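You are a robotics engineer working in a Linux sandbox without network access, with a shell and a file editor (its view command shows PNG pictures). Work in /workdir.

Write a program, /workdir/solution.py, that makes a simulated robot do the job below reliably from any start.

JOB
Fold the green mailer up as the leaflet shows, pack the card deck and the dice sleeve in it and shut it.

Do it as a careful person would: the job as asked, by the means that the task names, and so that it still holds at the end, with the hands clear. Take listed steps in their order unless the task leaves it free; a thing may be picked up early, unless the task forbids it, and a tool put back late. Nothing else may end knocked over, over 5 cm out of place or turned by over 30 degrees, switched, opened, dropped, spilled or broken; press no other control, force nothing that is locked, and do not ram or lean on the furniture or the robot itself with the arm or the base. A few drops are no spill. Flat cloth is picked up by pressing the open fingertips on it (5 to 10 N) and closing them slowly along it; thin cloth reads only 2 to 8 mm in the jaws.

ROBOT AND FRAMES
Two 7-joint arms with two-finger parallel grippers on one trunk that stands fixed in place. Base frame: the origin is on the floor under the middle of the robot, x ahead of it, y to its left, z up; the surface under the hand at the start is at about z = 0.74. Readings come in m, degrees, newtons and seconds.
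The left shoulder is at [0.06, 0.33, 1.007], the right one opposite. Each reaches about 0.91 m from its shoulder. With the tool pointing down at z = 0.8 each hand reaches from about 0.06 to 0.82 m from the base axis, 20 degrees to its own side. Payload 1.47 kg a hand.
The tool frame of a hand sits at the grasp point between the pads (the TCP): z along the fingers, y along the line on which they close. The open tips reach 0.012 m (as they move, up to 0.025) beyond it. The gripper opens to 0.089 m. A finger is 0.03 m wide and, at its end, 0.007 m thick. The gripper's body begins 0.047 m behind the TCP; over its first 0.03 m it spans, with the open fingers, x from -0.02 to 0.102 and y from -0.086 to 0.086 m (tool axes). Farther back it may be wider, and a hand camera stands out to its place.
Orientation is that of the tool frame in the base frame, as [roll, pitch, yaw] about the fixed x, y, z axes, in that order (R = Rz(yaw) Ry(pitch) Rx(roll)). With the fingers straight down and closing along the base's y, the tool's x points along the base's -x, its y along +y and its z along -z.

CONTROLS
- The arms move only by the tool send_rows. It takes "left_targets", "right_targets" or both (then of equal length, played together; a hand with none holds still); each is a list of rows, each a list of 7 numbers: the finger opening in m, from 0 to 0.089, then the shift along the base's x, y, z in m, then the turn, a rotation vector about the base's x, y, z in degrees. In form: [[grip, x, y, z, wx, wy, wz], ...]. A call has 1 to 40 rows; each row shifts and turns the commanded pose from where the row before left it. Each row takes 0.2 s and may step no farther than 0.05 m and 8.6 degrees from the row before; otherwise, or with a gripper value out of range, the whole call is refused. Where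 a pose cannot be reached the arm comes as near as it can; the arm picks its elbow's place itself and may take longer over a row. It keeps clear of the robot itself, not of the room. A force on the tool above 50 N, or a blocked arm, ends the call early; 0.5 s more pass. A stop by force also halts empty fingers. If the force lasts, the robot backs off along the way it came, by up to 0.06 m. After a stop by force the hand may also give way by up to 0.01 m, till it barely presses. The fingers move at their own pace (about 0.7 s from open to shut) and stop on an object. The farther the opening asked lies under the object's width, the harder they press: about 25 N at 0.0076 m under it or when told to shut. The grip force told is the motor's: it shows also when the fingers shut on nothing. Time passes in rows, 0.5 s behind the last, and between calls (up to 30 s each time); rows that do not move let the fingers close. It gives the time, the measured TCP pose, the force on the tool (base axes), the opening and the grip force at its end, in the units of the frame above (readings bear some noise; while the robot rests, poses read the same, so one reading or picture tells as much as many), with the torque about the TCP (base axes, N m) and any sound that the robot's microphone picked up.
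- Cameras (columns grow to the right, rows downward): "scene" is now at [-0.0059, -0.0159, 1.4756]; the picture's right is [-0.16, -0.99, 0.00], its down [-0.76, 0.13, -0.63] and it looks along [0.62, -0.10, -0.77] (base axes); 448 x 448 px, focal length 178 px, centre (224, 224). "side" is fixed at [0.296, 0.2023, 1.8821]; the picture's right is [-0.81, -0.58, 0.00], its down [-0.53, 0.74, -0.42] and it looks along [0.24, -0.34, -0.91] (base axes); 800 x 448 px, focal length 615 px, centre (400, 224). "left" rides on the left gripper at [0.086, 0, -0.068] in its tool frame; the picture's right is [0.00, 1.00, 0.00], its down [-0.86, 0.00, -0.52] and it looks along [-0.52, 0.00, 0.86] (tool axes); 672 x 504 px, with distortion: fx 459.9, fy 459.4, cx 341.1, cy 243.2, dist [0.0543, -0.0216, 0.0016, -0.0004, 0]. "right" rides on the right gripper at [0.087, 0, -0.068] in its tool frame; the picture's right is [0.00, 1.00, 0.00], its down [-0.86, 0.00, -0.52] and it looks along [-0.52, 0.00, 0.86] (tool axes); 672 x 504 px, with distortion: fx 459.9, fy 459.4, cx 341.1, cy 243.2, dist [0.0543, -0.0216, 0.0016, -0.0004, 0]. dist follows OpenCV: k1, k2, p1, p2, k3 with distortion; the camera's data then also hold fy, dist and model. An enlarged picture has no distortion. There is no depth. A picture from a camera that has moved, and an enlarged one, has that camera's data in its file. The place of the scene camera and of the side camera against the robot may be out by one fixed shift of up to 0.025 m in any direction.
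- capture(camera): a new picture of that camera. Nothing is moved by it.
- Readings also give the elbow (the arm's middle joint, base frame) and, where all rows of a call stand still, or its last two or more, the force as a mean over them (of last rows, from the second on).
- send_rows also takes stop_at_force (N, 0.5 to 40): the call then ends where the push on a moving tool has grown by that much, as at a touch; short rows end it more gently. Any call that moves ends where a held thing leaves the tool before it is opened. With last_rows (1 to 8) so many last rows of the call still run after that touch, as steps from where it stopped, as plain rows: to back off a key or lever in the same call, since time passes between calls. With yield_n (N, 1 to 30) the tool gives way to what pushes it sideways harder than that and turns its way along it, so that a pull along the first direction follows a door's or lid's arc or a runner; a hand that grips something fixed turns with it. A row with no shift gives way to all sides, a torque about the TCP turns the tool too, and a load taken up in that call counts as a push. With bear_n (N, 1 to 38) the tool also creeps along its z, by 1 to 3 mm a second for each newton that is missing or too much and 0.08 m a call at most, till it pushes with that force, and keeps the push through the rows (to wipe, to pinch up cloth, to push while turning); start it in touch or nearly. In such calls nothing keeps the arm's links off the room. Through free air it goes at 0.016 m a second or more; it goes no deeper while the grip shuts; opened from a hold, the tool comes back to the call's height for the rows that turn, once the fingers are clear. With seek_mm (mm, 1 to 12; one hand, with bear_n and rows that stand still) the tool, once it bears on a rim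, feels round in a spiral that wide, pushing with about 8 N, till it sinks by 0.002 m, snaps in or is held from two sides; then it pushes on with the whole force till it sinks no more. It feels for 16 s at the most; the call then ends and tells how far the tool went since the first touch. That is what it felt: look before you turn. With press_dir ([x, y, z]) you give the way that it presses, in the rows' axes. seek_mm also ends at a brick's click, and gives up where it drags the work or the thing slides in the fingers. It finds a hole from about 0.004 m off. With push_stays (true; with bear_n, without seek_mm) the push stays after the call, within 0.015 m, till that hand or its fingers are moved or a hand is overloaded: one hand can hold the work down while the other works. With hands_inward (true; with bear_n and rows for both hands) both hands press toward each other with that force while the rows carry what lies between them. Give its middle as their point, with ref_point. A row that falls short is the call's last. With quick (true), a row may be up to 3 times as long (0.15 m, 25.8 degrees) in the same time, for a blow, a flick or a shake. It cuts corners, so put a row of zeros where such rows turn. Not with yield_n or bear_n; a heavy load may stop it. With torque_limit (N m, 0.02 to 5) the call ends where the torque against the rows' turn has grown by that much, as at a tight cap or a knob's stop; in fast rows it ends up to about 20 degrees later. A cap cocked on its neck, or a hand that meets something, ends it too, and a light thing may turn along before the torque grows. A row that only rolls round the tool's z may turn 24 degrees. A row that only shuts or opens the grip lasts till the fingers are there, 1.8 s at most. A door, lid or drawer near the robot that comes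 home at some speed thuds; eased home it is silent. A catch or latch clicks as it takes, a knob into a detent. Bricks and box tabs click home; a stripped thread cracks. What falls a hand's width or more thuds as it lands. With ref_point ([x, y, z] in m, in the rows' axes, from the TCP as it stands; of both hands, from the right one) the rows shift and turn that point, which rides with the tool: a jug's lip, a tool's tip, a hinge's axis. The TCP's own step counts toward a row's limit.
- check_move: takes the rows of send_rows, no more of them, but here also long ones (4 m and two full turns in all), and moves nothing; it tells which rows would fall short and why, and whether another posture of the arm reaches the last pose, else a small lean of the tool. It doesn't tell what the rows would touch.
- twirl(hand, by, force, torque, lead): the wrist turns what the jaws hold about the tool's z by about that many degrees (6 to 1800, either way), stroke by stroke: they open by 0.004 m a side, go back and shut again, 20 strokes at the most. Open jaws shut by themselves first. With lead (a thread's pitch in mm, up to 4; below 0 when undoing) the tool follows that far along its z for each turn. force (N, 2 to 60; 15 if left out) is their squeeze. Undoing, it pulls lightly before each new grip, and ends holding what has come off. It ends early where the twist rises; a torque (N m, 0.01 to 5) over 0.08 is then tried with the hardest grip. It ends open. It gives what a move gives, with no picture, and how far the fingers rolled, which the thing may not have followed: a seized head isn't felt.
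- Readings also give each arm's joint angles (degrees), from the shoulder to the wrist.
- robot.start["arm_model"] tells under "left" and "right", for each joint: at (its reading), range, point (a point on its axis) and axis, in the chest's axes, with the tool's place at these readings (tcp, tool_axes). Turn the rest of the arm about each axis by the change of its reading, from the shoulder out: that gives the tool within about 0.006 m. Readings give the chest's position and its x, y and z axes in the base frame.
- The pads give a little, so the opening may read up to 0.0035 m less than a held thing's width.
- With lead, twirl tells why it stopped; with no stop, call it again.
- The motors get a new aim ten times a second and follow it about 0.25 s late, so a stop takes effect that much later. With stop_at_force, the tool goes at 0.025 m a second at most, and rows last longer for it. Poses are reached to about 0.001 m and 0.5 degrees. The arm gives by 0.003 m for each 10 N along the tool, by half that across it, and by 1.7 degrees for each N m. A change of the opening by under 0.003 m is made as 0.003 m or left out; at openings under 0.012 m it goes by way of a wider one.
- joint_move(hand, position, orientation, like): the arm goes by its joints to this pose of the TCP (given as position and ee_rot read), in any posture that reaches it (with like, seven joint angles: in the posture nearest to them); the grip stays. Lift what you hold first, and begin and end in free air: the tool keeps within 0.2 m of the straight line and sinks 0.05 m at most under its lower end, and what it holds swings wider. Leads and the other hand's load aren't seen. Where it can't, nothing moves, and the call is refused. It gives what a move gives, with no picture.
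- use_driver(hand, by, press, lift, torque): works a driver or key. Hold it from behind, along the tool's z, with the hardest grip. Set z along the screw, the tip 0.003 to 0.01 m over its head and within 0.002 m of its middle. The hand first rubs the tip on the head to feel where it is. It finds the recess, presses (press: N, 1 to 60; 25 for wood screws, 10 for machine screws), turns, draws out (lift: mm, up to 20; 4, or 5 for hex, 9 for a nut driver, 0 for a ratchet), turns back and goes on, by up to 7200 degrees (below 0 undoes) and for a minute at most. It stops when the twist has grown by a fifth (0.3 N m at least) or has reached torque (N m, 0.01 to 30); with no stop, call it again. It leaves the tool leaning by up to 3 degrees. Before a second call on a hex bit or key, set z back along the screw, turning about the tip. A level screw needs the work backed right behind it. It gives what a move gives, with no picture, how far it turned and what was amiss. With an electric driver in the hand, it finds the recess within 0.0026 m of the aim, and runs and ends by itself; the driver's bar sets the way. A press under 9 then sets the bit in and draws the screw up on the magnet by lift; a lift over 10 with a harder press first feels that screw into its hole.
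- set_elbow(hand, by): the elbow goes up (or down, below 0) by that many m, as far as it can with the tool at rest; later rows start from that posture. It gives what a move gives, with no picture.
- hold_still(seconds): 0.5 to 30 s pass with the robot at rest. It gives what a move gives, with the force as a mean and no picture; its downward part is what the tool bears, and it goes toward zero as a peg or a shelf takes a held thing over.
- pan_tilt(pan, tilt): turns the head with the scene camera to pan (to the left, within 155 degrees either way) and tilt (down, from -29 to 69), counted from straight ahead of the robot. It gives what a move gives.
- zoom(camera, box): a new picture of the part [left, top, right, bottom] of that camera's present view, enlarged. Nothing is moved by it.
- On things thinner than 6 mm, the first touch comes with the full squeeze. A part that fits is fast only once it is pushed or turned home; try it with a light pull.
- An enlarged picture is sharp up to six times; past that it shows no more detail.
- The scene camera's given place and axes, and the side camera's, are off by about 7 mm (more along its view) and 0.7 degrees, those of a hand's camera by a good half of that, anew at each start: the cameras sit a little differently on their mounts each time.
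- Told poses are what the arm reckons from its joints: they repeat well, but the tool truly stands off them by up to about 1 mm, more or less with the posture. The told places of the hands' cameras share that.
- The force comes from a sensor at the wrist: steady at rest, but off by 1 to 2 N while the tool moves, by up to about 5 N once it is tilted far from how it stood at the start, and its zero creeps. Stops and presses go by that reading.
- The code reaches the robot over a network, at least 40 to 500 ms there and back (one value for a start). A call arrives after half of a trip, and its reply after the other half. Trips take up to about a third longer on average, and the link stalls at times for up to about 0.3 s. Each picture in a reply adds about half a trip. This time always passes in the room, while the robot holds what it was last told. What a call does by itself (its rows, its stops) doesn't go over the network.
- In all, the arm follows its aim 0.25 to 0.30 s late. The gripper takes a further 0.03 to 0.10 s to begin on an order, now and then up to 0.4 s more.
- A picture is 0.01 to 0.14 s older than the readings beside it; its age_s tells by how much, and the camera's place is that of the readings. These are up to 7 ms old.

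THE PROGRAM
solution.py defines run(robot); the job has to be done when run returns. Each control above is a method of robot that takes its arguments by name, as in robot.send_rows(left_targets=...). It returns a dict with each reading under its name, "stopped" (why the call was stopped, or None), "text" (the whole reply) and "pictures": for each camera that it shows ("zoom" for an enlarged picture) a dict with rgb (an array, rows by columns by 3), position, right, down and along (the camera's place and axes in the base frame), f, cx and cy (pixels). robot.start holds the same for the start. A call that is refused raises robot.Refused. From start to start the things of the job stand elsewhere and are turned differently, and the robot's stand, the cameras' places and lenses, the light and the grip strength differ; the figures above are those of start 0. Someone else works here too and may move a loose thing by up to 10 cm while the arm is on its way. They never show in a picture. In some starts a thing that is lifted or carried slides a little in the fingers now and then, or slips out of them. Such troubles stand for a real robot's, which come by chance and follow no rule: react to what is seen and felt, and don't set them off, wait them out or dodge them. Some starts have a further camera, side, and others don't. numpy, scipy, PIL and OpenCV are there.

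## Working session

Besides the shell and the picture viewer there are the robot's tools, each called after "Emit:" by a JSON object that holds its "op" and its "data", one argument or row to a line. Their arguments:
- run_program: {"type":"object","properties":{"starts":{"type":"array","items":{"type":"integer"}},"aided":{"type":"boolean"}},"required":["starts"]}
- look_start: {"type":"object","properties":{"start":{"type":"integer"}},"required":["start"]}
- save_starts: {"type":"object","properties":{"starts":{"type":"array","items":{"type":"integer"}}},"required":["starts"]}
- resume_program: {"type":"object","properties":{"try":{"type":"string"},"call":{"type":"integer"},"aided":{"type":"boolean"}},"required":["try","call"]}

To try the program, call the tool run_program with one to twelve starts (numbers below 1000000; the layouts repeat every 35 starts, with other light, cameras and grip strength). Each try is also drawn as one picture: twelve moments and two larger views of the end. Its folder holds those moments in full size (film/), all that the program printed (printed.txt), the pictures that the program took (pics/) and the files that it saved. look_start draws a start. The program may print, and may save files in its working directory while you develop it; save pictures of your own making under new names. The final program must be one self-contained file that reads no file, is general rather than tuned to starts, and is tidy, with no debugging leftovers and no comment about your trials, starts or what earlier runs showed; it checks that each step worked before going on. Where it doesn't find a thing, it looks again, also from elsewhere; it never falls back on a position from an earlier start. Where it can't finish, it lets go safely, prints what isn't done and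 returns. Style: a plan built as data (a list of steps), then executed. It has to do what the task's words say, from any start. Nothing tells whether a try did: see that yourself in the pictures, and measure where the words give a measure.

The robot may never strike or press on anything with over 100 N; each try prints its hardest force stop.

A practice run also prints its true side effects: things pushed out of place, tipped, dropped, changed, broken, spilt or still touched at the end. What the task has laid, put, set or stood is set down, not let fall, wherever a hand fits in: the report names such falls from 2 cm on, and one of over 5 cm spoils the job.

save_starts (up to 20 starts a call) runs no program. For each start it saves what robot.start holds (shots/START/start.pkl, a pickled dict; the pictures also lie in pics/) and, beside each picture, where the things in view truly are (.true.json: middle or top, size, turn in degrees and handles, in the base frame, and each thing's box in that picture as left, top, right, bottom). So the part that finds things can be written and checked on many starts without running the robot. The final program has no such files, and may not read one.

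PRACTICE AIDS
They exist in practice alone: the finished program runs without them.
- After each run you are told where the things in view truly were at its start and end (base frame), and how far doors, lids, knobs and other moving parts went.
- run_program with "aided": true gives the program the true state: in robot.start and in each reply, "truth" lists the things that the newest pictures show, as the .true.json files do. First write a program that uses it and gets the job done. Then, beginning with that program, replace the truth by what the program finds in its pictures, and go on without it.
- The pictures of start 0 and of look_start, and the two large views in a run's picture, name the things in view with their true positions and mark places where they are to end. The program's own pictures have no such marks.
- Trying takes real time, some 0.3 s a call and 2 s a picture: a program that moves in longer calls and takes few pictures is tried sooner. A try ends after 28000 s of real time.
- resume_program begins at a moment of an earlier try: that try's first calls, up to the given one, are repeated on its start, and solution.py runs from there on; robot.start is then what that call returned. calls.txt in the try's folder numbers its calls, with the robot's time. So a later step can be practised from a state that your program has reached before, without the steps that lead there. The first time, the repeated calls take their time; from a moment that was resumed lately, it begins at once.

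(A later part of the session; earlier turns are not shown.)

```bash
cd /workdir; ls dev; cat dev/core.py
```

```text
core.py
dry.py
e1.py
geo.py
last.sh
lib0.py
many.sh
mk.sh
opt_ear.py
sheet.py
st.py
vis.py
import math
import numpy as np
from scipy.spatial.transform import Rotation as Rot
import builtins,pickle; _q=[]
np.set_printoptions(suppress=True,precision=4,linewidth=200)
_log=open('log.txt','w')
def print(*a): builtins.print(*a,file=_log,flush=True)
L,R='left','right'
HAND={-1:L,1:R}
dn=(0,0,-1); JOINTS=False
def unit(v):
    v=np.asarray(v,float); return v/np.linalg.norm(v)
def sind(a): return math.sin(math.radians(a))
def cosd(a): return math.cos(math.radians(a))
def lerp(a,b,t): return a+(b-a)*t
def turn(axis,deg,through=(0,0,0)):
    T=np.eye(4); T[:3,:3]=Rot.from_rotvec(unit(axis)*math.radians(deg)).as_matrix(); T[:3,3]=through-T[:3,:3]@np.asarray(through,float); return T
def shift(*d):
    T=np.eye(4); T[:3,3]=d; return T
def apply(T,p): return np.asarray(p,float)@T[:3,:3].T+T[:3,3]
def tipz(g): return 55*math.sqrt(1-((g/2-9)/55)**2)-30.6
def tool(at,z,x,g=0,y=0,back=0):
    "pose (mm) whose point y across, `back` behind the finger tips lies at `at`"
    z=unit(z); x=np.asarray(x,float); x=unit(x-z*(x@z)); T=np.eye(4); T[:3,:3]=np.column_stack([x,np.cross(z,x),z])
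    T[:3,3]=np.asarray(at,float)-T[:3,:3]@[0,y,tipz(g)-back]; return T
def between(A,B,t):
    T=np.eye(4); T[:3,3]=lerp(A[:3,3],B[:3,3],t); T[:3,:3]=Rot.from_rotvec(Rot.from_matrix(B[:3,:3]@A[:3,:3].T).as_rotvec()*t).as_matrix()@A[:3,:3]; return T
def mirror(half): return half+[(-u,v) for u,v in half[::-1]]
PANELS={'base':(None,None,None,mirror([(90.5,-53.5),(90.5,53.5)])),
 'front':('base',(0,-53.5),(0,-1),mirror([(88.5,-53.5),(88.5,-114),(11,-114),(8,-106),(3,-103)])),
 'back':('base',(0,53.5),(0,1),mirror([(88.5,53.5),(88.5,115.5)])),
 'lid':('back',(0,115.5),(0,1),mirror([(83,115.5),(83,219.5)])),
 'tuck':('lid',(0,219.5),(0,1),mirror([(79.5,219.5),(79.5,253),(77,264),(69,272),(58,275)]))}
for s,n in((-1,'l'),(1,'r')):
    f=lambda pts:[(s*u,v) for u,v in pts]
    PANELS['fear'+n]=('front',(s*88.3,0),(s,0),f([(88.3,-55.5),(133,-55.5),(136,-59),(136,-97),(112,-111),(88.3,-112.5)]))
    PANELS['bear'+n]=('back',(s*88.3,0),(s,0),f([(88.3,55.5),(133,55.5),(136,59),(136,98),(112,112),(88.3,113.5)]))
    PANELS['outer'+n]=('base',(s*90.5,0),(s,0),f([(90.5,-54.3),(152.3,-54.3),(152.3,54.3),(90.5,54.3)]))
    PANELS['top'+n]=('outer'+n,(s*152.3,0),(s,0),f([(152.3,-51.5),(156.8,-51.5),(156.8,51.5),(152.3,51.5)]))
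    PANELS['inner'+n]=('top'+n,(s*156.8,0),(s,0),f([(156.8,-51.5),(216,-49),(216,49),(156.8,51.5)]))
    PANELS['wing'+n]=('lid',(s*83,0),(s,0),f([(83,118),(88,118),(101,123),(117,135),(135,161),(135,196),(83,214)]))
SIDE={-1:'l',1:'r'}
class Mailer:
    def __init__(s,pose): s.pose=pose; s.a={n:0.0 for n in PANELS}
    def T(s,n='base'):
        p,o,d,_=PANELS[n]
        return s.pose if p is None else s.T(p)@turn((d[1],-d[0],0),s.a[n],(*o,0))
def flat(x,y,yaw): return shift(x,y,740.75)@turn((0,0,1),yaw)
class Kin:
    def __init__(s,start,h):
        m=start['arm_model'][h]; c=np.array(start['chest position']); A=np.array(start['chest axes']).T
        s.at=np.radians(m['at']); s.lim=np.radians(m['range']); s.pt=np.array(m['point'])@A.T+c
        s.ax=np.array([unit(a) for a in np.array(m['axis'])@A.T]); s.tcp=A@np.array(m['tcp'])+c; s.R=Rot.from_matrix(A@np.array(m['tool_axes']).T).as_matrix()
    def fk(s,q):
        R=np.eye(3); t=np.zeros(3); P=[];W=[]
        for i in range(7):
            P.append(R@s.pt[i]+t); W.append(R@s.ax[i])
            a=s.ax[i]; K=np.array([[0,-a[2],a[1]],[a[2],0,-a[0]],[-a[1],a[0],0]]); d=q[i]-s.at[i]
            Ri=np.eye(3)+math.sin(d)*K+(1-math.cos(d))*K@K
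            t=t+R@(s.pt[i]-Ri@s.pt[i]); R=R@Ri
        return R@s.tcp+t,R@s.R,np.array(P),np.array(W)
    def ik(s,T,q,it=80,bias=0.1):
        q=np.array(q,float); p=T[:3,3]/1000; R=T[:3,:3]
        for k in range(it):
            pp,RR,P,W=s.fk(q); e=np.r_[p-pp,0.3*Rot.from_matrix(R@RR.T).as_rotvec()]
            J=np.vstack([np.cross(W,pp-P).T,0.3*W.T]); g=np.zeros(7); g[2]=-q[2]
            for _ in range(2):
                Ji=J.T@np.linalg.inv(J@J.T+1e-4*np.eye(6)); d=Ji@e+(bias if k<it-15 else 0)*(g-Ji@(J@g)); d*=min(1,0.4/(np.abs(d).max()+1e-9))
                out=(q+d<s.lim[:,0]+0.02)|(q+d>s.lim[:,1]-0.02)
                if not out.any(): break
                J[:,out]=0; g[out]=0
            q=np.clip(q+d,s.lim[:,0]+0.02,s.lim[:,1]-0.02)
        return q,np.linalg.norm(e)
    def best(s,T,flip=False):
        out=[]; w=T[:3,3]/1000-T[:3,2]*0.25-s.pt[0]; a=math.atan2(w[1],w[0])*np.sign(s.ax[0][2])
        for q7 in(-2,0,2):
            for q5 in((-2,2) if flip else (-1,0,1)):
                q,e=s.ik(T,[a,0.2,0,1.6,q5,-1.2 if flip else 1.2,q7],60)
                if e<2e-3: out.append((abs(q[2])+0.3*abs(q[4])+0.1*abs(q[6])+3*((q[5]<0)!=flip),q))
        return np.degrees(min(out,key=lambda t:t[0])[1]) if out else None
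TRUE={'front wall':'front','back wall':'back','lid':'lid','tuck flap':'tuck'}
for a,n in(('left','l'),('right','r')):
    TRUE.update({a+' front ear':'fear'+n,a+' back ear':'bear'+n,a+' outer wall':'outer'+n,a+' wall top':'top'+n,a+' inner wall':'inner'+n,a+' lid wing':'wing'+n})
class Bot:
    def __init__(s,robot):
        s.r=robot; s.n=0; s.side='pictures' not in robot.start or 'side' in robot.start['pictures'] or 'arm_model' not in robot.start; s.last=robot.start; s.cmd={}; s.grip={}; s.m=None; s.hook=getattr(robot,'hook',None) if hasattr(type(robot),'hook') else None
        s.kin={h:Kin(robot.start if 'arm_model' in robot.start else START17,h) for h in(L,R)}
        for h in(L,R):
            s.cmd[h]=s.now(h); g=s.last[h+'_opening']*1000; s.grip[h]=0 if g<4 else min(89,g)
    def now(s,h):
        T=np.eye(4); T[:3,3]=np.array(s.last[h+'_position'])*1000; T[:3,:3]=Rot.from_euler('xyz',s.last[h+'_ee_rot'],degrees=True).as_matrix(); return T
    def jm(s,h,T,flip=False):
        q=s.kin[h].best(T,flip); kw={} if q is None else dict(like=[float(a) for a in q])
        s.last=s.r.joint_move(hand=h,position=[float(a) for a in T[:3,3]/1000],orientation=[float(a) for a in Rot.from_matrix(T[:3,:3]).as_euler('xyz',degrees=True)],**kw); s.cmd[h]=T; s.n+=1
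    def path(s,f,n,step=30,deg=7,hold=0,tag='',**opts):
        "f(t) -> {hand:(T,g)}"
        rows={}
        for i in range(1,n+1):
            k=1; tg={}
            for h,(T,g) in f(i/n).items():
                T0=s.cmd[h]; T=T0 if T is None else T; g=s.grip[h] if g is None else g
                d=T[:3,3]-T0[:3,3]; r=Rot.from_matrix(T[:3,:3]@T0[:3,:3].T).as_rotvec(degrees=True)
                k=max(k,math.ceil(np.linalg.norm(d)/step-1e-6),math.ceil(np.linalg.norm(r)/deg-1e-6)); tg[h]=(d,r,g,T0,T)
            for h,(d,r,g,T0,T) in tg.items():
                rows.setdefault(h,[]).extend([[float(g/1000),*map(float,d/k/1000),*map(float,r/k)]]*k); s.grip[h]=g
            for j in range(1,k+1):
                for h,(d,r,g,T0,T) in tg.items(): s.cmd[h]=between(T0,T,j/k)
                if s.hook: s.hook(s,tag)
        for h in rows: rows[h]+=[[float(s.grip[h]/1000),0,0,0,0,0,0]]*hold
        N=len(next(iter(rows.values())))
        for i in range(0,N,40):
            s.last=s.r.send_rows(**{h+'_targets':r[i:i+40] for h,r in rows.items()},**opts)
            s.n+=1
            short=[k+': '+str(v) for k,v in s.last.items() if 'reach' in k]
            if s.last['stopped'] or short:
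                print('  !!',tag,(s.last['stopped'] or '')[:90],*[x[:5]+x[55:220] for x in short])
                for h in rows: s.cmd[h]=s.now(h)
                break
        if tag: s.rep(tag,rows)
    def go(s,h,*poses,g=None,**k): s.path(lambda t:{h:(poses[round(t*len(poses))-1] if poses else None,g)},max(1,len(poses)),**k)
    def both(s,d,**k):
        n=max(len(v) for v in d.values())
        s.path(lambda t:{h:v[min(round(t*n),len(v))-1] for h,v in d.items()},n,**k)
    def truth(s,cams=('side','scene')):
        T={}
        for c in [c for c in cams if c!='side' or s.side]:
            for t in s.r.capture(camera=c).get('truth',[]): T[t['name']]=t
        s.things=T
        if 'green mailer' in T:
            m=T['green mailer']; pose=flat(m['centre'][0]*1000,m['centre'][1]*1000,m['yaw'])
            if s.m is None: s.m=Mailer(pose)
            s.m.pose=pose
        for k,t in T.items():
            if 'now' in t: s.m.a[TRUE[k[13:]]]=t['now']
        if not s.hook: print('  truth',s.m.pose[:2,3],T.get('green mailer',{}).get('yaw'),' '.join(f'{k}={v:.0f}' for k,v in s.m.a.items() if abs(v)>0.9))
    def cap(s,cam):
        if not s.hook: s.r.capture(camera=cam)
    def shot(s,cam='side',size=230,at=(0,0,40)):
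        if s.hook: return
        c=s.r.start.get('pictures',{}).get(cam) or s.r.capture(camera=cam)['pictures'][cam]; d=apply(s.m.pose,at)/1000-np.array(c['position']); z=d@c['along']
        x=c['cx']+c['f']*(d@c['right'])/z; y=c['cy']+c['f']*(d@c['down'])/z; r=size/1000*c['f']/z; H,W=c['rgb'].shape[:2]
        s.r.zoom(camera=cam,box=[int(max(0,x-r)),int(max(0,y-r)),int(min(W,x+r)),int(min(H,y+r))])
    def rep(s,tag,hands):
        if s.hook: return
        o=f"{tag:7s} t={s.last['time_s']:.1f}"
        B=s.m.pose[:3,:3].T
        for h in hands:
            o+=f" |{h[0]} e={np.round(B@(s.now(h)-s.cmd[h])[:3,3]).astype(int)} F={np.round(B@np.array(s.last.get(h+'_mean force',s.last[h+'_force'])),1)} g={s.last[h+'_opening']*1000:.1f}"
            if JOINTS: o+=' '+str([round(a) for a in s.last[h+'_joint angles']]).replace(' ','')
        for t in s.last.get('truth',[]):
            if t['name']=='green mailer': o+=f" box={round(t['centre'][0]*1000)},{round(t['centre'][1]*1000)},{round(t['centre'][2]*1000)} y{t['yaw']:.0f} t{t['tilt']}"
        o+=' '+' '.join(f"{TRUE[t['name'][13:]]}={t['now']:.0f}" for t in s.last.get('truth',[]) if abs(t.get('now',0))>2.5)
        print(o,*[l for l in s.last.get('text','').splitlines() if any(w in l.lower() for w in('sound','click','thud','heard'))])
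START17={'arm_model': {'left': {'at': [40.35, -9.85, -12.53, 118.29, -2.21, 71.33, -151.29], 'range': [[-175.0, 175.0], [-116.0, 118.0], [-175.0, 175.0], [-3.0, 181.0], [-175.0, 175.0], [-95.0, 178.0], [-175.0, 175.0]], 'point': [[0.06, 0.33, 0.0], [0.06, 0.33, 0.0], [0.0218, 0.3624, 0.2887], [0.0677, 0.3384, 0.2974], [0.3754, 0.1733, 0.2612], [0.3754, 0.1733, 0.2612], [0.4421, 0.1367, 0.1642]], 'axis': [[0.0, 0.0, -1.0], [0.6475, 0.7621, 0.0], [0.1303, -0.1107, -0.9853], [0.4692, 0.8823, -0.0371], [-0.8309, 0.4553, 0.32], [0.4804, 0.8771, -0.0006], [0.0001, 0.0006, 1.0]], 'slides': [False, False, False, False, False, False, False], 'tcp': [0.4421, 0.1366, 0.0144], 'tool_axes': [[-1.0, 0.0, 0.0001], [0.0, 1.0, -0.0006], [-0.0001, -0.0006, -1.0]]}, 'right': {'at': [78.91, -33.77, -45.38, 121.01, -23.53, 84.6, -138.83], 'range': [[-175.0, 175.0], [-116.0, 118.0], [-175.0, 175.0], [-3.0, 181.0], [-175.0, 175.0], [-95.0, 178.0], [-175.0, 175.0]], 'point': [[0.06, -0.33, 0.0], [0.06, -0.33, 0.0], [0.0287, -0.4898, 0.2436], [0.0713, -0.4669, 0.2641], [0.3534, -0.2615, 0.3028], [0.3534, -0.2615, 0.3028], [0.4108, -0.2116, 0.2058]], 'axis': [[0.0, 0.0, 1.0], [-0.9813, 0.1923, 0.0], [-0.1069, -0.5454, 0.8313], [-0.5755, 0.7157, 0.3956], [0.75, 0.6548, -0.0937], [-0.6578, 0.7532, -0.0021], [0.0016, -0.0014, -1.0]], 'slides': [False, False, False, False, False, False, False], 'tcp': [0.411, -0.2118, 0.056], 'tool_axes': [[-1.0, 0.0007, -0.0016], [0.0007, 1.0, -0.0014], [0.0016, -0.0014, -1.0]]}}, 'chest position': [-0.0001, 0.0001, 1.0071], 'chest axes': [[1.0, 0.0, 0.0], [0.0, 1.0, 0.0], [0.0, 0.0, 1.0]]}
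```

```bash
cd /workdir; cat dev/st.py; cat dev/e1.py; cat dev/mk.sh dev/last.sh dev/many.sh
```

```text
EDGE=330
def rest(a): return 0.56*a-6
def glide(b,holds,goal,n=None,**k):
    "hands ride on their panels while the model goes to goal (angles, or 'pose': f(t))"
    m=b.m; rel={h:np.linalg.inv(m.T(p))@b.cmd[h] for h,p in holds.items()}; a0=dict(m.a); P0=m.pose
    def f(t):
        for key,v in goal.items():
            if key=='pose': m.pose=v(t) if callable(v) else between(P0,v,t)
            else: m.a[key]=lerp(a0[key],v,t)
        return {h:(m.T(p)@rel[h],None) for h,p in holds.items()}
    n=n or max([4]+[math.ceil(abs(v-a0[key])/6) for key,v in goal.items() if key!='pose'])
    b.path(f,n,**k)
def back_off(b,h,d,g=None,**k): b.go(h,b.cmd[h]@shift(0,0,-d),g=g,**k)
def mt(s,at,z,x,g=0,y=0,back=0):
    "tool pose given for the right side, mirrored for s=-1"
    M=np.array([s,1,1]); return tool(M*at,M*z,M*x,g,s*y,back)
def work_pose(): return flat(min(max(480,EDGE+100),EDGE+160),0,-90)
def find_edge(b):
    global EDGE
    if b.hook: return
    import cv2
    c=b.r.start['pictures']['scene']; X,Y=np.meshgrid(np.arange(180,520,2.),np.arange(-500,500,10.))
    d=np.dstack([X,Y,X*0+740])/1000-c['position']; z=d@c['along']
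    I=cv2.remap(c['rgb'],np.float32(c['cx']+c['f']*(d@c['right'])/z-.5),np.float32(c['cy']+c['f']*(d@c['down'])/z-.5),cv2.INTER_LINEAR).astype(float)
    w=np.quantile(np.clip(I[...,0]-I[...,2],0,None),.6,axis=0); EDGE=float(X[0,np.argmax(w>0.65*np.median(w[-30:]))])+5; print('edge',EDGE)
def s_drag(b):
    m=b.m; G=flat(EDGE+62,0,-90)
    def tips(P,z):
        return {HAND[s]:(tool(apply(P,(s*120,10,z)),(0,s*.12,-1),(cosd(-35*s),sind(-35*s),0)),0) for s in(-1,1)}
    for h,(T,g) in tips(m.pose,140).items(): b.jm(h,T)
    for k in range(4):
        P=m.pose; D=np.linalg.inv(G)@P; ang=abs(math.degrees(math.atan2(D[1,0],D[0,0])))
        if abs(D[1,3])<10 and abs(D[0,3])<30 and ang<4: break
        b.path(lambda t:tips(P,10),1,hold=2); b.path(lambda t:tips(P,-6),1,step=4)
        n=int(max(ang/4,np.linalg.norm(D[:2,3])/10))+2
        b.path(lambda t:tips(between(P,G,t*1.1),-6),n,tag='drag'); b.path(lambda t:tips(between(P,G,1.1),30),1); b.truth()
        if b.hook: m.pose=G
    b.go(L,G@mt(-1,(200,-50,140),(-0.25,0,-1),(1,0,0))); b.go(R,G@tool((100,30,100),(-0.25,0,-1),(1,0,0)),g=89)
def wall_grip(m,s,g=0,r=34,off=0): return m.T('front')@mt(s,(48,-53.5-r,off),(-0.25,1,0),(1,0,0),g)
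def s_front(b):
    m=b.m; P=m.pose
    H=lambda z: P@tool((62,30,z),(-0.25,0,-1),(1,0,0),89)
    b.go(R,H(30),g=89); b.go(R,H(-2),step=10,tag='hold')
    g=60
    Q=lambda v,h: P@mt(-1,(50,v,h),(-0.25,0.25,-1),(1,0,0),g,y=g/2,back=15)
    b.jm(L,Q(-135,150))
    b.go(L,Q(-128,30),Q(-128,0),Q(-117,0),g=g,tag='pre')
    def f(k):
        a=78*k; m.a['front']=max(0,a-6); return {L:(Q(-53.5-58*cosd(a),58*sind(a)),g)}
    b.path(f,12,step=5,tag='lift'); b.truth()
    b.go(L,wall_grip(m,-1,40,40,15),g=40); b.go(L,wall_grip(m,-1),g=24,step=6,hold=2); b.go(L,g=0,hold=2,tag='pinch')
    back_off(b,R,60); b.go(R,P@tool((260,60,220),(-0.4,0,-1),(0,1,0)),tag='away')
    glide(b,{L:'front'},{'front':146},tag='over',hold=10); glide(b,{L:'front'},{'front':80},tag='back')
    glide(b,{L:'front'},{'pose':work_pose()},n=8,tag='carry')
def rolled(m,P,s,a):
    m.a['outer'+SIDE[-s]]=a*1.37; return P@turn((0,1,0),-a*s,(-136*s,0,0))
def s_back(b):
    m=b.m; P=m.pose
    glide(b,{L:'front'},{'pose':lambda t:rolled(m,P,1,10*t)},n=4,tag='roll')
    be=25; d=np.array([-cosd(be),-sind(be),0])
    m.a['bearr']=30; E=m.T('bearr')@tool((102,78,0),d,(0,1,0)); m.a['bearr']=0
    low=apply(E,[(x,y,tipz(60)) for x in(-15.5,15.5) for y in(-36.5,36.5)])[:,2].min()-742
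    S=lambda k,h: shift(*(P[:3,0]*k+[0,0,h-low]))@E
    b.jm(R,S(60,130)); b.go(R,S(45,0),g=60,tag='near'); b.go(R,S(-12,0),step=10,tag='on')
    m.a['bearr']=30; b.go(R,E,g=24,step=8,hold=2,tag='on2'); b.go(R,g=0,hold=2,tag='pinch2')
    glide(b,{L:'front',R:'bearr'},{'back':20,'bearr':35,'pose':lambda t:rolled(m,P,1,10*(1-t))},tag='down')
    b.go(L,g=30,hold=3); back_off(b,L,70); b.go(L,P@mt(-1,(240,-60,130),(-0.25,0,-1),(1,0,0)),tag='lfree')
    glide(b,{R:'bearr'},{'back':80,'bearr':0},tag='bk80')
    glide(b,{R:'bearr'},{'back':110,'bearr':-15},tag='bk110')
    glide(b,{R:'bearr'},{'back':146,'bearr':-35},tag='bover',hold=10); glide(b,{R:'bearr'},{'back':79,'bearr':0},tag='bback')
    b.go(R,g=30,hold=3); back_off(b,R,70,tag='rfree'); b.truth()
def park(b,s,**k): b.go(HAND[s],b.m.pose@mt(s,(240,-50,140),(-0.25,0,-1),(1,0,0)),**k)
def take_wall(b,s,to=86):
    m=b.m; h=HAND[s]
    b.go(h,wall_grip(m,s,0,120),g=40); b.go(h,wall_grip(m,s),step=15,hold=1); b.go(h,g=0,hold=2,tag='take')
    glide(b,{h:'front'},{'front':to},n=2)
def drop_wall(b,s):
    h=HAND[s]; b.go(h,g=25,hold=2); back_off(b,h,70)
def s_ears(b,s):
    m=b.m; P=m.pose; h=HAND[s]
    for ear,sg,z,x,way in(('bear',1,(-.7,.3,-1),(1,-1.2,0),[(175,70,90),(160,88,26),(126,84,22),(128,53,21),(117,31,21),(101,20,22),(82,18,22),(67,24,22),(57,33,22)]),
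                          ('fear',-1,(-.3,0,-1),(1,0,0),[(126,90,110),(126,85,24),(125,73,24),(128,53,24),(122,34,24),(104,20,25),(85,16,25),(67,23,25),(57,33,25)])):
        W=[P@mt(s,(u,sg*v,w),z,x) for u,v,w in way]; n=ear+SIDE[s]
        if sg>0: b.jm(h,shift(0,0,60)@W[0])
        b.go(h,*W[:3],g=0,tag=n); m.a[n]=180
        b.go(h,*W[3:6],step=8,tag='mid'); b.go(h,*W[6:],step=8,hold=8,tag='end')
        b.go(h,P@mt(s,(62,sg*14,24),z,x),P@mt(s,(62,sg*8,100),z,x),tag='out'); m.a[n]=85
THINGS={'deck':('card deck',-1,59,19,90),'dice':('dice sleeve',1,26,22,0)}
def over(p,az,z,g): return tool((p[0],p[1],740+z),dn,(cosd(az),sind(az),0),g)
def s_clear(b):
    for key,(name,s,w,hgt,da) in THINGS.items():
        t=b.things[name] if not b.hook else dict(centre=[.55,-s*.25],yaw=20); h=HAND[s]; p=np.array(t['centre'])*1000; az=(t['yaw']+da+90)%180-90
        b.jm(h,over(p,az,130,89)); b.go(h,over(p,az,4,w),g=min(89,w+40),hold=1); b.go(h,g=w-5,hold=2,tag='grip')
        q=(work_pose()[0,3]+40,-s*400)
        b.go(h,over(p,az,60,w),over(q,0,60,w),over(q,0,12,w)); b.go(h,over(q,0,4,w),step=4,tag='put'); b.go(h,g=min(89,w+30),hold=2); b.go(h,over(q,0,160,w))
def s_side(b,s):
    m=b.m; P=m.pose; h=HAND[s]; o=HAND[-s]; n=SIDE[s]
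    A=lambda u,z,lam,g=0: (P@mt(s,(u,0,z),(-sind(lam),0,-cosd(lam)),(0,-1,0),g,y=g/2),g)
    def run(*W,**k): b.path(lambda t:{h:W[round(t*len(W))-1]},len(W),**k)
    b.jm(h,A(245,130,45)[0])
    glide(b,{o:'front'},{'pose':lambda t:rolled(m,P,s,7*t)},n=3,tag='roll')
    run(A(240,8,45),A(205,8,45),step=15,tag='scoop')
    run(A(198,25,45),step=8); m.a['outer'+n]=20
    glide(b,{o:'front'},{'pose':lambda t:rolled(m,P,s,7*(1-t))},n=3,tag='unroll'); m.a['outer'+n]=90
    run(A(180,50,45),A(160,70,42),A(130,86,38),A(100,92,36),step=8,tag='up')
    m.a['top'+n]=m.a['inner'+n]=30
    run(A(100,92,36,47),A(76,92,36,47),step=6,tag='in0')
    def arc(f,lam):
        u=88-40*sind(f); z=62+40*cosd(f); return A(u,z,lam,(92-u)/cosd(lam))
    for f,lam in((60,36),(90,24),(110,14),(135,0),(155,0),(170,0)):
        m.a['top'+n]=m.a['inner'+n]=f/2
        run(arc(f,lam),step=4,tag=f'a{f}')
    run(A(86,22,0,5),hold=3,tag='sq'); b.shot(size=150)
    run(A(88,22,0,0),hold=3,tag='sq0')
    b.go(h,g=20,hold=3,tag='open'); back_off(b,h,100,tag='off'); b.shot(size=150); b.cap(h); b.truth()
def run(robot):
    b=Bot(robot); b.truth(('scene',)); find_edge(b)
    if b.hook: b.m=Mailer(flat(EDGE+184,-71,-10))
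    s_clear(b); s_drag(b); s_front(b); s_back(b); b.go(R,tag='end')
#!/bin/bash
cd /workdir; cat dev/core.py dev/st.py dev/e1.py > solution.py
#!/bin/bash
# log of the last run, with call numbers. usage: last.sh [tail lines] [regex of things to drop]
python3 - "$@" <<'PY'
import sys,glob,re
d=sorted(glob.glob('/workdir/runs/*'))[-1]; C=[(int(l.split()[0]),float(l.split()[1])) for l in open(d+'/calls.txt') if l[0].isdigit() and 'capture' not in l and 'zoom' not in l]
print(d); out=[]
for l in open(d+'/log.txt'):
    m=re.search(r' t=([\d.]+)',l)
    if m and C: l=l.replace(m[0],' #%d'%min(C,key=lambda c:abs(c[1]-float(m[1])))[0],1)
    if len(sys.argv)>2: l=re.sub(sys.argv[2],'',l)
    out.append(re.sub(' +',' ',l).replace('[ ','[').rstrip()[:230])
print('\n'.join(out[-int(sys.argv[1]) if len(sys.argv)>1 else 0:])); print(open(d+'/printed.txt').read()[-700:])
PY
#!/bin/bash
# many.sh N regex : matching log lines of the last N runs
for d in $(ls -d /workdir/runs/* | tail -$1); do echo "== $(basename $d) $(tail -2 $d/printed.txt | cut -c1-200)"; grep -E "$2" $d/log.txt | sed -E 's/ +/ /g; s/\[ /[/g' | cut -c1-${3:-200}; done
```

View /workdir/start0/pics/000_scene.png

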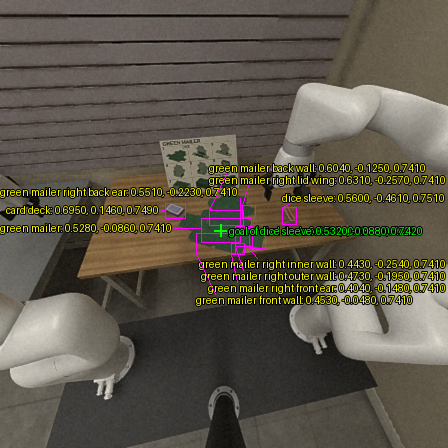

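```bash
cd /workdir; ls runs; ls runs/020_start17 runs/020_start17/pics | head -50; cat runs/020_start17/log.txt | cut -c1-260; cat dev/geo.py; cat dev/dry.py
```

```text
002_start0
003_start14
004_start17
005_start17
006_start17
007_start17
008_start17
009_start17
010_start17
011_start17
012_start17
013_start17
014_start17
015_start17
016_start17
017_start17
018_start17
019_start17
020_start17
021_start13
021_start2
021_start5
021_start8
runs/020_start17:
calls.txt
film
film.png
log.txt
pics
printed.txt
solution.py

runs/020_start17/pics:
142_side.json
142_side.png
143_scene.json
143_scene.png
162_side.json
162_side.png
163_zoom.json
163_zoom.png
  truth [506.   8.] -103.0 front=85 back=68 fearl=90 bearl=90 outerl=90 topl=50 innerl=126 wingl=1 fearr=90 bearr=85
push    t=225.5 |l e=[0 0 4] F=[-1.5 -5.7 16.3] g=8.0 box=506,8,741 y-103 t0 innerl=126 topl=51 outerl=90 fearl=90 bearl=90 fearr=90 front=85 bearr=85 back=67
push    t=227.1 |l e=[0 1 6] F=[-1.7 -7.9 21.8] g=7.6 box=506,8,741 y-103 t0 innerl=125 outerl=90 topl=52 fearl=90 bearl=90 fearr=90 front=85 bearr=85 back=67
ease    t=229.1 |l e=[0 0 0] F=[0.4 0.5 5.5] g=7.6 box=506,8,741 y-103 t0 innerl=125 outerl=90 topl=53 fearl=90 bearl=90 fearr=90 front=85 bearr=85 back=67
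behind  t=239.1 |r e=[1 1 0] F=[0.6 1.6 1. ] g=0.0 box=505,8,741 y-103 t0 innerl=125 outerl=90 topl=52 fearl=90 bearl=90 wingr=11 bearr=85 lid=13 back=67 front=85
loose   t=241.5 |l e=[ 0 -1  1] F=[ 0.6 -0.8  2.1] g=15.2 box=503,12,741 y-105 t0 innerl=119 topl=48 outerl=90 fearl=90 bearl=90 wingr=9 bearr=85 lid=10 front=81 back=67
upright t=243.6 |r e=[0 0 1] F=[-0.4  1.4 -0.5] g=0.0 box=503,13,741 y-105 t0 innerl=120 topl=47 outerl=90 fearl=90 bearl=90 wingr=13 bearr=85 lid=19 back=67 front=81
upright t=245.2 |r e=[1 2 1] F=[ 0.8  3.1 -0.5] g=0.0 box=500,14,741 y-106 t0 innerl=120 topl=47 outerl=90 fearl=90 bearl=90 wingr=13 bearr=85 lid=19 back=67 front=81
upright t=246.8 |r e=[2 3 1] F=[1.9 3.8 0.3] g=0.0 box=498,15,741 y-108 t0 innerl=120 topl=47 outerl=90 fearl=90 bearl=90 wingr=13 bearr=85 lid=19 back=68 front=81
sq      t=248.4 |l e=[-2 -2  1] F=[-0.8 -3.3  4.6] g=16.0 box=498,15,741 y-108 t0 innerl=121 topl=47 outerl=90 fearl=90 bearl=90 wingr=13 bearr=85 lid=19 back=68 front=81
push    t=250.0 |l e=[-5 -1  3] F=[-5.6 -6.8 16.2] g=9.1 box=498,15,741 y-108 t0 innerl=127 outerl=90 topl=52 fearl=90 bearl=90 wingr=13 bearr=85 lid=19 back=68 front=81
push    t=251.6 |l e=[-5 -1  7] F=[ -6.6 -11.7  25. ] g=8.4 box=498,15,741 y-108 t0 innerl=126 outerl=90 topl=54 fearl=90 bearl=90 wingr=13 bearr=85 lid=19 back=67 front=81
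push    t=253.1 |l e=[-5  1  8] F=[ -6.7 -10.6  25.7] g=8.4 box=498,15,741 y-108 t0 innerl=125 outerl=90 topl=54 fearl=90 bearl=90 wingr=13 bearr=85 lid=19 back=67 front=81
import numpy as np, math, cv2
def tipz(g): return 55*math.sqrt(1-((g/2-9)/55)**2)-30.6
def boxv(x,y,z): return np.array([[a,b,c] for a in x for b in y for c in z],float)
def link(p,q,w,x):
    p=np.array(p,float);q=np.array(q,float);d=(q-p)/np.linalg.norm(q-p);n=np.array([-d[1],d[0]])
    return np.array([[a,*(e+n*b)] for a in(-x,x) for b in(-w,w) for e in(p-d*w*.7,q+d*w*.7)])
def parts(g):
    g=max(g,1.5); zt=tipz(g); P={}; h=g/2
    phi=math.atan2(zt-60.4+91,h+26-35); el=np.array([35,-91])+50*np.array([math.cos(phi-0.47),math.sin(phi-0.47)])
    for s in(-1,1):
        m=np.array([1,s,1]); n='+' if s>0 else '-'
        P['pad'+n]=boxv((-15.5,15.5),(h,h+6.5),(zt-40,zt))*m
        P['bak'+n]=boxv((-10,10),(h+6.5,h+12.5),(zt-42,zt-8))*m
        P['knu'+n]=link((h+11,zt-45),(h+26,zt-60),7,15)*m
        P['ink'+n]=link((h+11,zt-45),(20,-76),6,15)*m
        P['out'+n]=link((h+26,zt-60),el,6,7)*m
        P['ouu'+n]=link((35,-91),el,6,7)*m
    b=boxv((-1,1),(-1,1),(-125,-47)); b[:,0]*=np.where(b[:,2]>-60,20,36); b[:,1]*=50; P['body']=b
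    P['wri']=boxv((-36,36),(-36,36),(-290,-125)); P['cam']=boxv((78,104),(-14,14),(-94,-66)); P['sbx']=boxv((-55,-31),(-17,17),(-118,-78))
    P['stk']=np.array([[x+a,b,z+a] for x,z in((36,-120),(85,-85)) for a in(-4,4) for b in(-4,4)],float)
    return P
_c={}
def samples(g):
    g=round(g)
    if g not in _c:
        pts=[];lab=[]
        for n,V in parts(g).items():
            V=V.reshape(2,2,2,3); k=[max(2,int(np.linalg.norm(d)/(3 if n[:3] in('pad','bak') else 5 if n[:3]!='wri' else 10))+1) for d in(V[1,0,0]-V[0,0,0],V[0,1,0]-V[0,0,0],V[0,0,1]-V[0,0,0])]
            A,B,C=np.meshgrid(*[np.linspace(0,1,i) for i in k],indexing='ij'); on=(A%1==0)|(B%1==0)|(C%1==0); A,B,C=A[on],B[on],C[on]
            p=sum(((A if i else 1-A)*(B if j else 1-B)*(C if l else 1-C))[:,None]*V[i,j,l] for i in(0,1) for j in(0,1) for l in(0,1))
            pts.append(p);lab+=[n]*len(p)
        _c[g]=(np.vstack(pts),np.array(lab))
    return _c[g]
def polydist(P,poly):
    poly=np.array(poly,float); a=poly; b=np.roll(poly,-1,0); e=b-a; q=P[:,None,:2]-a
    t=np.clip((q*e).sum(-1)/((e*e).sum(-1)+1e-9),0,1); d=np.linalg.norm(q-t[...,None]*e,axis=-1).min(1)
    cr=((a[:,1]>P[:,None,1])!=(b[:,1]>P[:,None,1]))&(P[:,None,0]<a[:,0]+e[:,0]*(P[:,None,1]-a[:,1])/np.where(e[:,1]==0,1e-9,e[:,1]))
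    d[cr.sum(1)%2==1]=0; return np.hypot(d,P[:,2])-0.75
def draw(items,eye,at,size=(500,420),f=1.25):
    "items: (points Nx3, colour, convex?) orthographic painter"
    w=np.array(eye,float);w/=np.linalg.norm(w);r=np.cross([0,0,1] if abs(w[2])<.99 else [0,1,0],w);r/=np.linalg.norm(r);u=np.cross(w,r)
    W,H=size; img=np.full((H,W,3),235,np.uint8); zb=np.full((H,W),-1e9); Y,X=np.mgrid[:H,:W]
    for V,col in items:
        q=np.stack([(V-at)@r*f+W/2,H/2-(V-at)@u*f,(V-at)@w],1); n=np.zeros(3)
        for i in range(len(q)): n+=np.cross(q[i]-q[0],q[(i+1)%len(q)]-q[0])
        m=np.zeros((H,W),np.uint8); pl=[np.round(q[:,:2]*16).astype(np.int32)]; cv2.fillPoly(m,pl,1,shift=4); cv2.polylines(m,pl,True,2,shift=4); y,x=np.nonzero(m)
        z=np.clip(q[0,2]-(n[0]*(x-q[0,0])+n[1]*(y-q[0,1]))/n[2],q[:,2].min(),q[:,2].max()) if abs(n[2])>1e-6 else np.full(len(x),q[:,2].mean())
        ok=z>zb[y,x]; y,x=y[ok],x[ok]; zb[y,x]=z[ok]; sh=.6+.4*abs(n[2])/(np.linalg.norm(n*[1,1,1/f])*f+1e-9); img[y,x]=np.where((m[y,x]==2)[:,None],np.array(col)*.35,np.array(col)*min(sh,1))
    return img
FACES=[(0,1,3,2),(4,5,7,6),(0,1,5,4),(2,3,7,6),(0,2,6,4),(1,3,7,5)]
"dry run of solution.py with kinematics + clearance. usage: dry.py [edge] [tags to draw,comma]"
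import sys,pickle,numpy as np,os,cv2
os.chdir('/tmp'); sys.path[:0]=['/workdir','/workdir/dev']
import solution as S, geo
from scipy.spatial import cKDTree
S.print=print
st=pickle.load(open('/workdir/shots/17/start.pkl','rb'))
EDGE=float(sys.argv[1]) if len(sys.argv)>1 else 330; S.EDGE=EDGE; DRAW=sys.argv[2].split(',') if len(sys.argv)>2 else []
class Fake:
    Refused=Exception
    def __init__(s):
        s.start=st; s.r=dict(st); s.k={h:S.Kin(st,h) for h in('left','right')}; s.q={h:np.radians(st[h+'_joint angles']) for h in s.k}; s.n=0; s.bad={}; s.T={}; s.ims=[]; s.tag=''; s.frames=[]
    def set(s,h,T,it):
        q,e=s.k[h].ik(T,s.q[h],it=it,bias=0); s.q[h]=q; s.r[h+'_position']=list(T[:3,3]/1000); s.r[h+'_ee_rot']=list(S.Rot.from_matrix(T[:3,:3]).as_euler('xyz',degrees=True)); s.T[h]=T
        Q=np.degrees(q); m=np.minimum(Q-np.degrees(s.k[h].lim[:,0]),np.degrees(s.k[h].lim[:,1])-Q)
        if e>2e-3: s.note(h[0]+':IKERR',-e*1000)
        if m.min()<5: s.note(f'{h[0]}:J{m.argmin()+1}lim',m.min())
        if Q[3]<35: s.note(h[0]+':J4straight',Q[3])
    def note(s,k,v): s.bad[k]=min(v,s.bad.get(k,1e9))
    def hook(s,b,tag):
        s.tag=tag; W={}
        for h in s.k:
            if h not in s.T or not np.allclose(s.T[h],b.cmd[h]): s.set(h,b.cmd[h],10)
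            s.r[h+'_opening']=max(b.grip[h],1.9)/1000
            p,lab=geo.samples(b.grip[h]); w=S.apply(b.cmd[h],p); W[h]=(w,lab)
            t=np.hypot(np.maximum(EDGE-w[:,0],0),np.maximum(w[:,2]-740,0)); t=np.where(t==0,-np.minimum(w[:,0]-EDGE,740-w[:,2]),t)
            if t.min()<4: s.note(f'{h[0]}:{lab[t.argmin()]}/table',t.min())
            t=np.where((w[:,2]<970)&(abs(w[:,1])<330),EDGE+455+(w[:,2]-740)*.3-w[:,0],1e3)
            if t.min()<10: s.note(f'{h[0]}:{lab[t.argmin()]}/leaflet',t.min())
            P=s.k[h].fk(s.q[h])[2]*1000; arm=np.vstack([np.linspace(P[3],P[4],8),np.linspace(P[4],P[6],3)]); W[h+'a']=arm
            d=np.hypot(arm[:,0],arm[:,1]).min()-95
            if d<10: s.note(h[0]+':arm/trunk',d)
            if b.m is None or w[:,2].min()>1050: continue
            for n,(_,_,_,poly) in S.PANELS.items():
                q=S.apply(np.linalg.inv(b.m.T(n)),w); lo=np.min(poly,0)-6; hi=np.max(poly,0)+6; k=(abs(q[:,2])<6)&(q[:,0]>lo[0])&(q[:,0]<hi[0])&(q[:,1]>lo[1])&(q[:,1]<hi[1])
                if not k.any(): continue
                d=geo.polydist(q[k],poly)
                for part in set(lab[k][d<4]):
                    if part[:3]=='bak' and 'pad'+part[3] in lab[k][d<4]: continue
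                    s.note(f'{h[0]}:{part[:3]}/{n}',d[lab[k]==part].min())
        if np.linalg.norm((b.cmd['left']-b.cmd['right'])[:3,3])<450:
            d,i=cKDTree(W['left'][0][::3]).query(W['right'][0][::3],distance_upper_bound=30)
            if d.min()<25: s.note(f"hands:{W['left'][1][::3][i[d.argmin()]]}/{W['right'][1][::3][d.argmin()]}",d.min())
        d=np.linalg.norm(W['lefta'][:,None]-W['righta'],axis=-1).min()-110
        if d<15: s.note('arms',d)
        if tag in DRAW:
            it=[(S.apply(b.m.T(n),[(u,v,0) for u,v in P[3]]),(90,190,110)) for n,P in S.PANELS.items()]
            for h in s.k:
                for V in geo.parts(b.grip[h]).values():
                    V=S.apply(b.cmd[h],V); it+=[(V[list(f)],(230,150,150) if h=='left' else (150,150,230)) for f in geo.FACES]
            s.frames.append((it,b.m.pose[:3,3]+[0,0,70]))
    def flush(s):
        s.n+=1; pads=sorted({k[0]+':'+k.split('/')[1] for k in s.bad if ':pad/' in k})
        o=' '.join(f'{k}={v:.0f}' for k,v in s.bad.items() if ':pad/' not in k)
        if os.environ.get('J'): o+=' '+' '.join(h[0]+str(np.round(np.degrees(q)).astype(int).tolist()).replace(' ','') for h,q in s.q.items())
        if o or (pads and os.environ.get('PADS')): print(s.n,s.tag,o,'| pads',*pads)
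        if s.frames:
            F=s.frames; K=int(os.environ.get('K',1))
            for j in range(1,K+1):
                it,at=F[round(j/K*(len(F)-1))]; im=np.vstack([geo.draw(it,e,at,(380,300),0.9) for e in eval(os.environ.get('EYES','[(-1,-.5,.6),(-1,0,0)]'))]); cv2.putText(im,s.tag,(5,15),0,.5,(0,0,0)); s.ims.append(im)
        s.bad={}; s.frames=[]; return dict(s.r)
    def joint_move(s,hand,position,orientation,like=None):
        if like is not None: s.q[hand]=np.radians(like)
        T=np.eye(4); T[:3,3]=np.array(position)*1000; T[:3,:3]=S.Rot.from_euler('xyz',orientation,degrees=True).as_matrix(); s.tag='jm'
        s.set(hand,T,60); return s.flush()
    def send_rows(s,**k): return s.flush()
    def __getattr__(s,n): return lambda **k: dict(s.r)
F=Fake(); S.run(F)
if F.ims:
    I=F.ims+[F.ims[0]*0]*(-len(F.ims)%4 if len(F.ims)>4 else 0); cv2.imwrite('/tmp/m.png',np.vstack([np.hstack(I[i:i+4]) for i in range(0,len(I),4)])[...,::-1])
```

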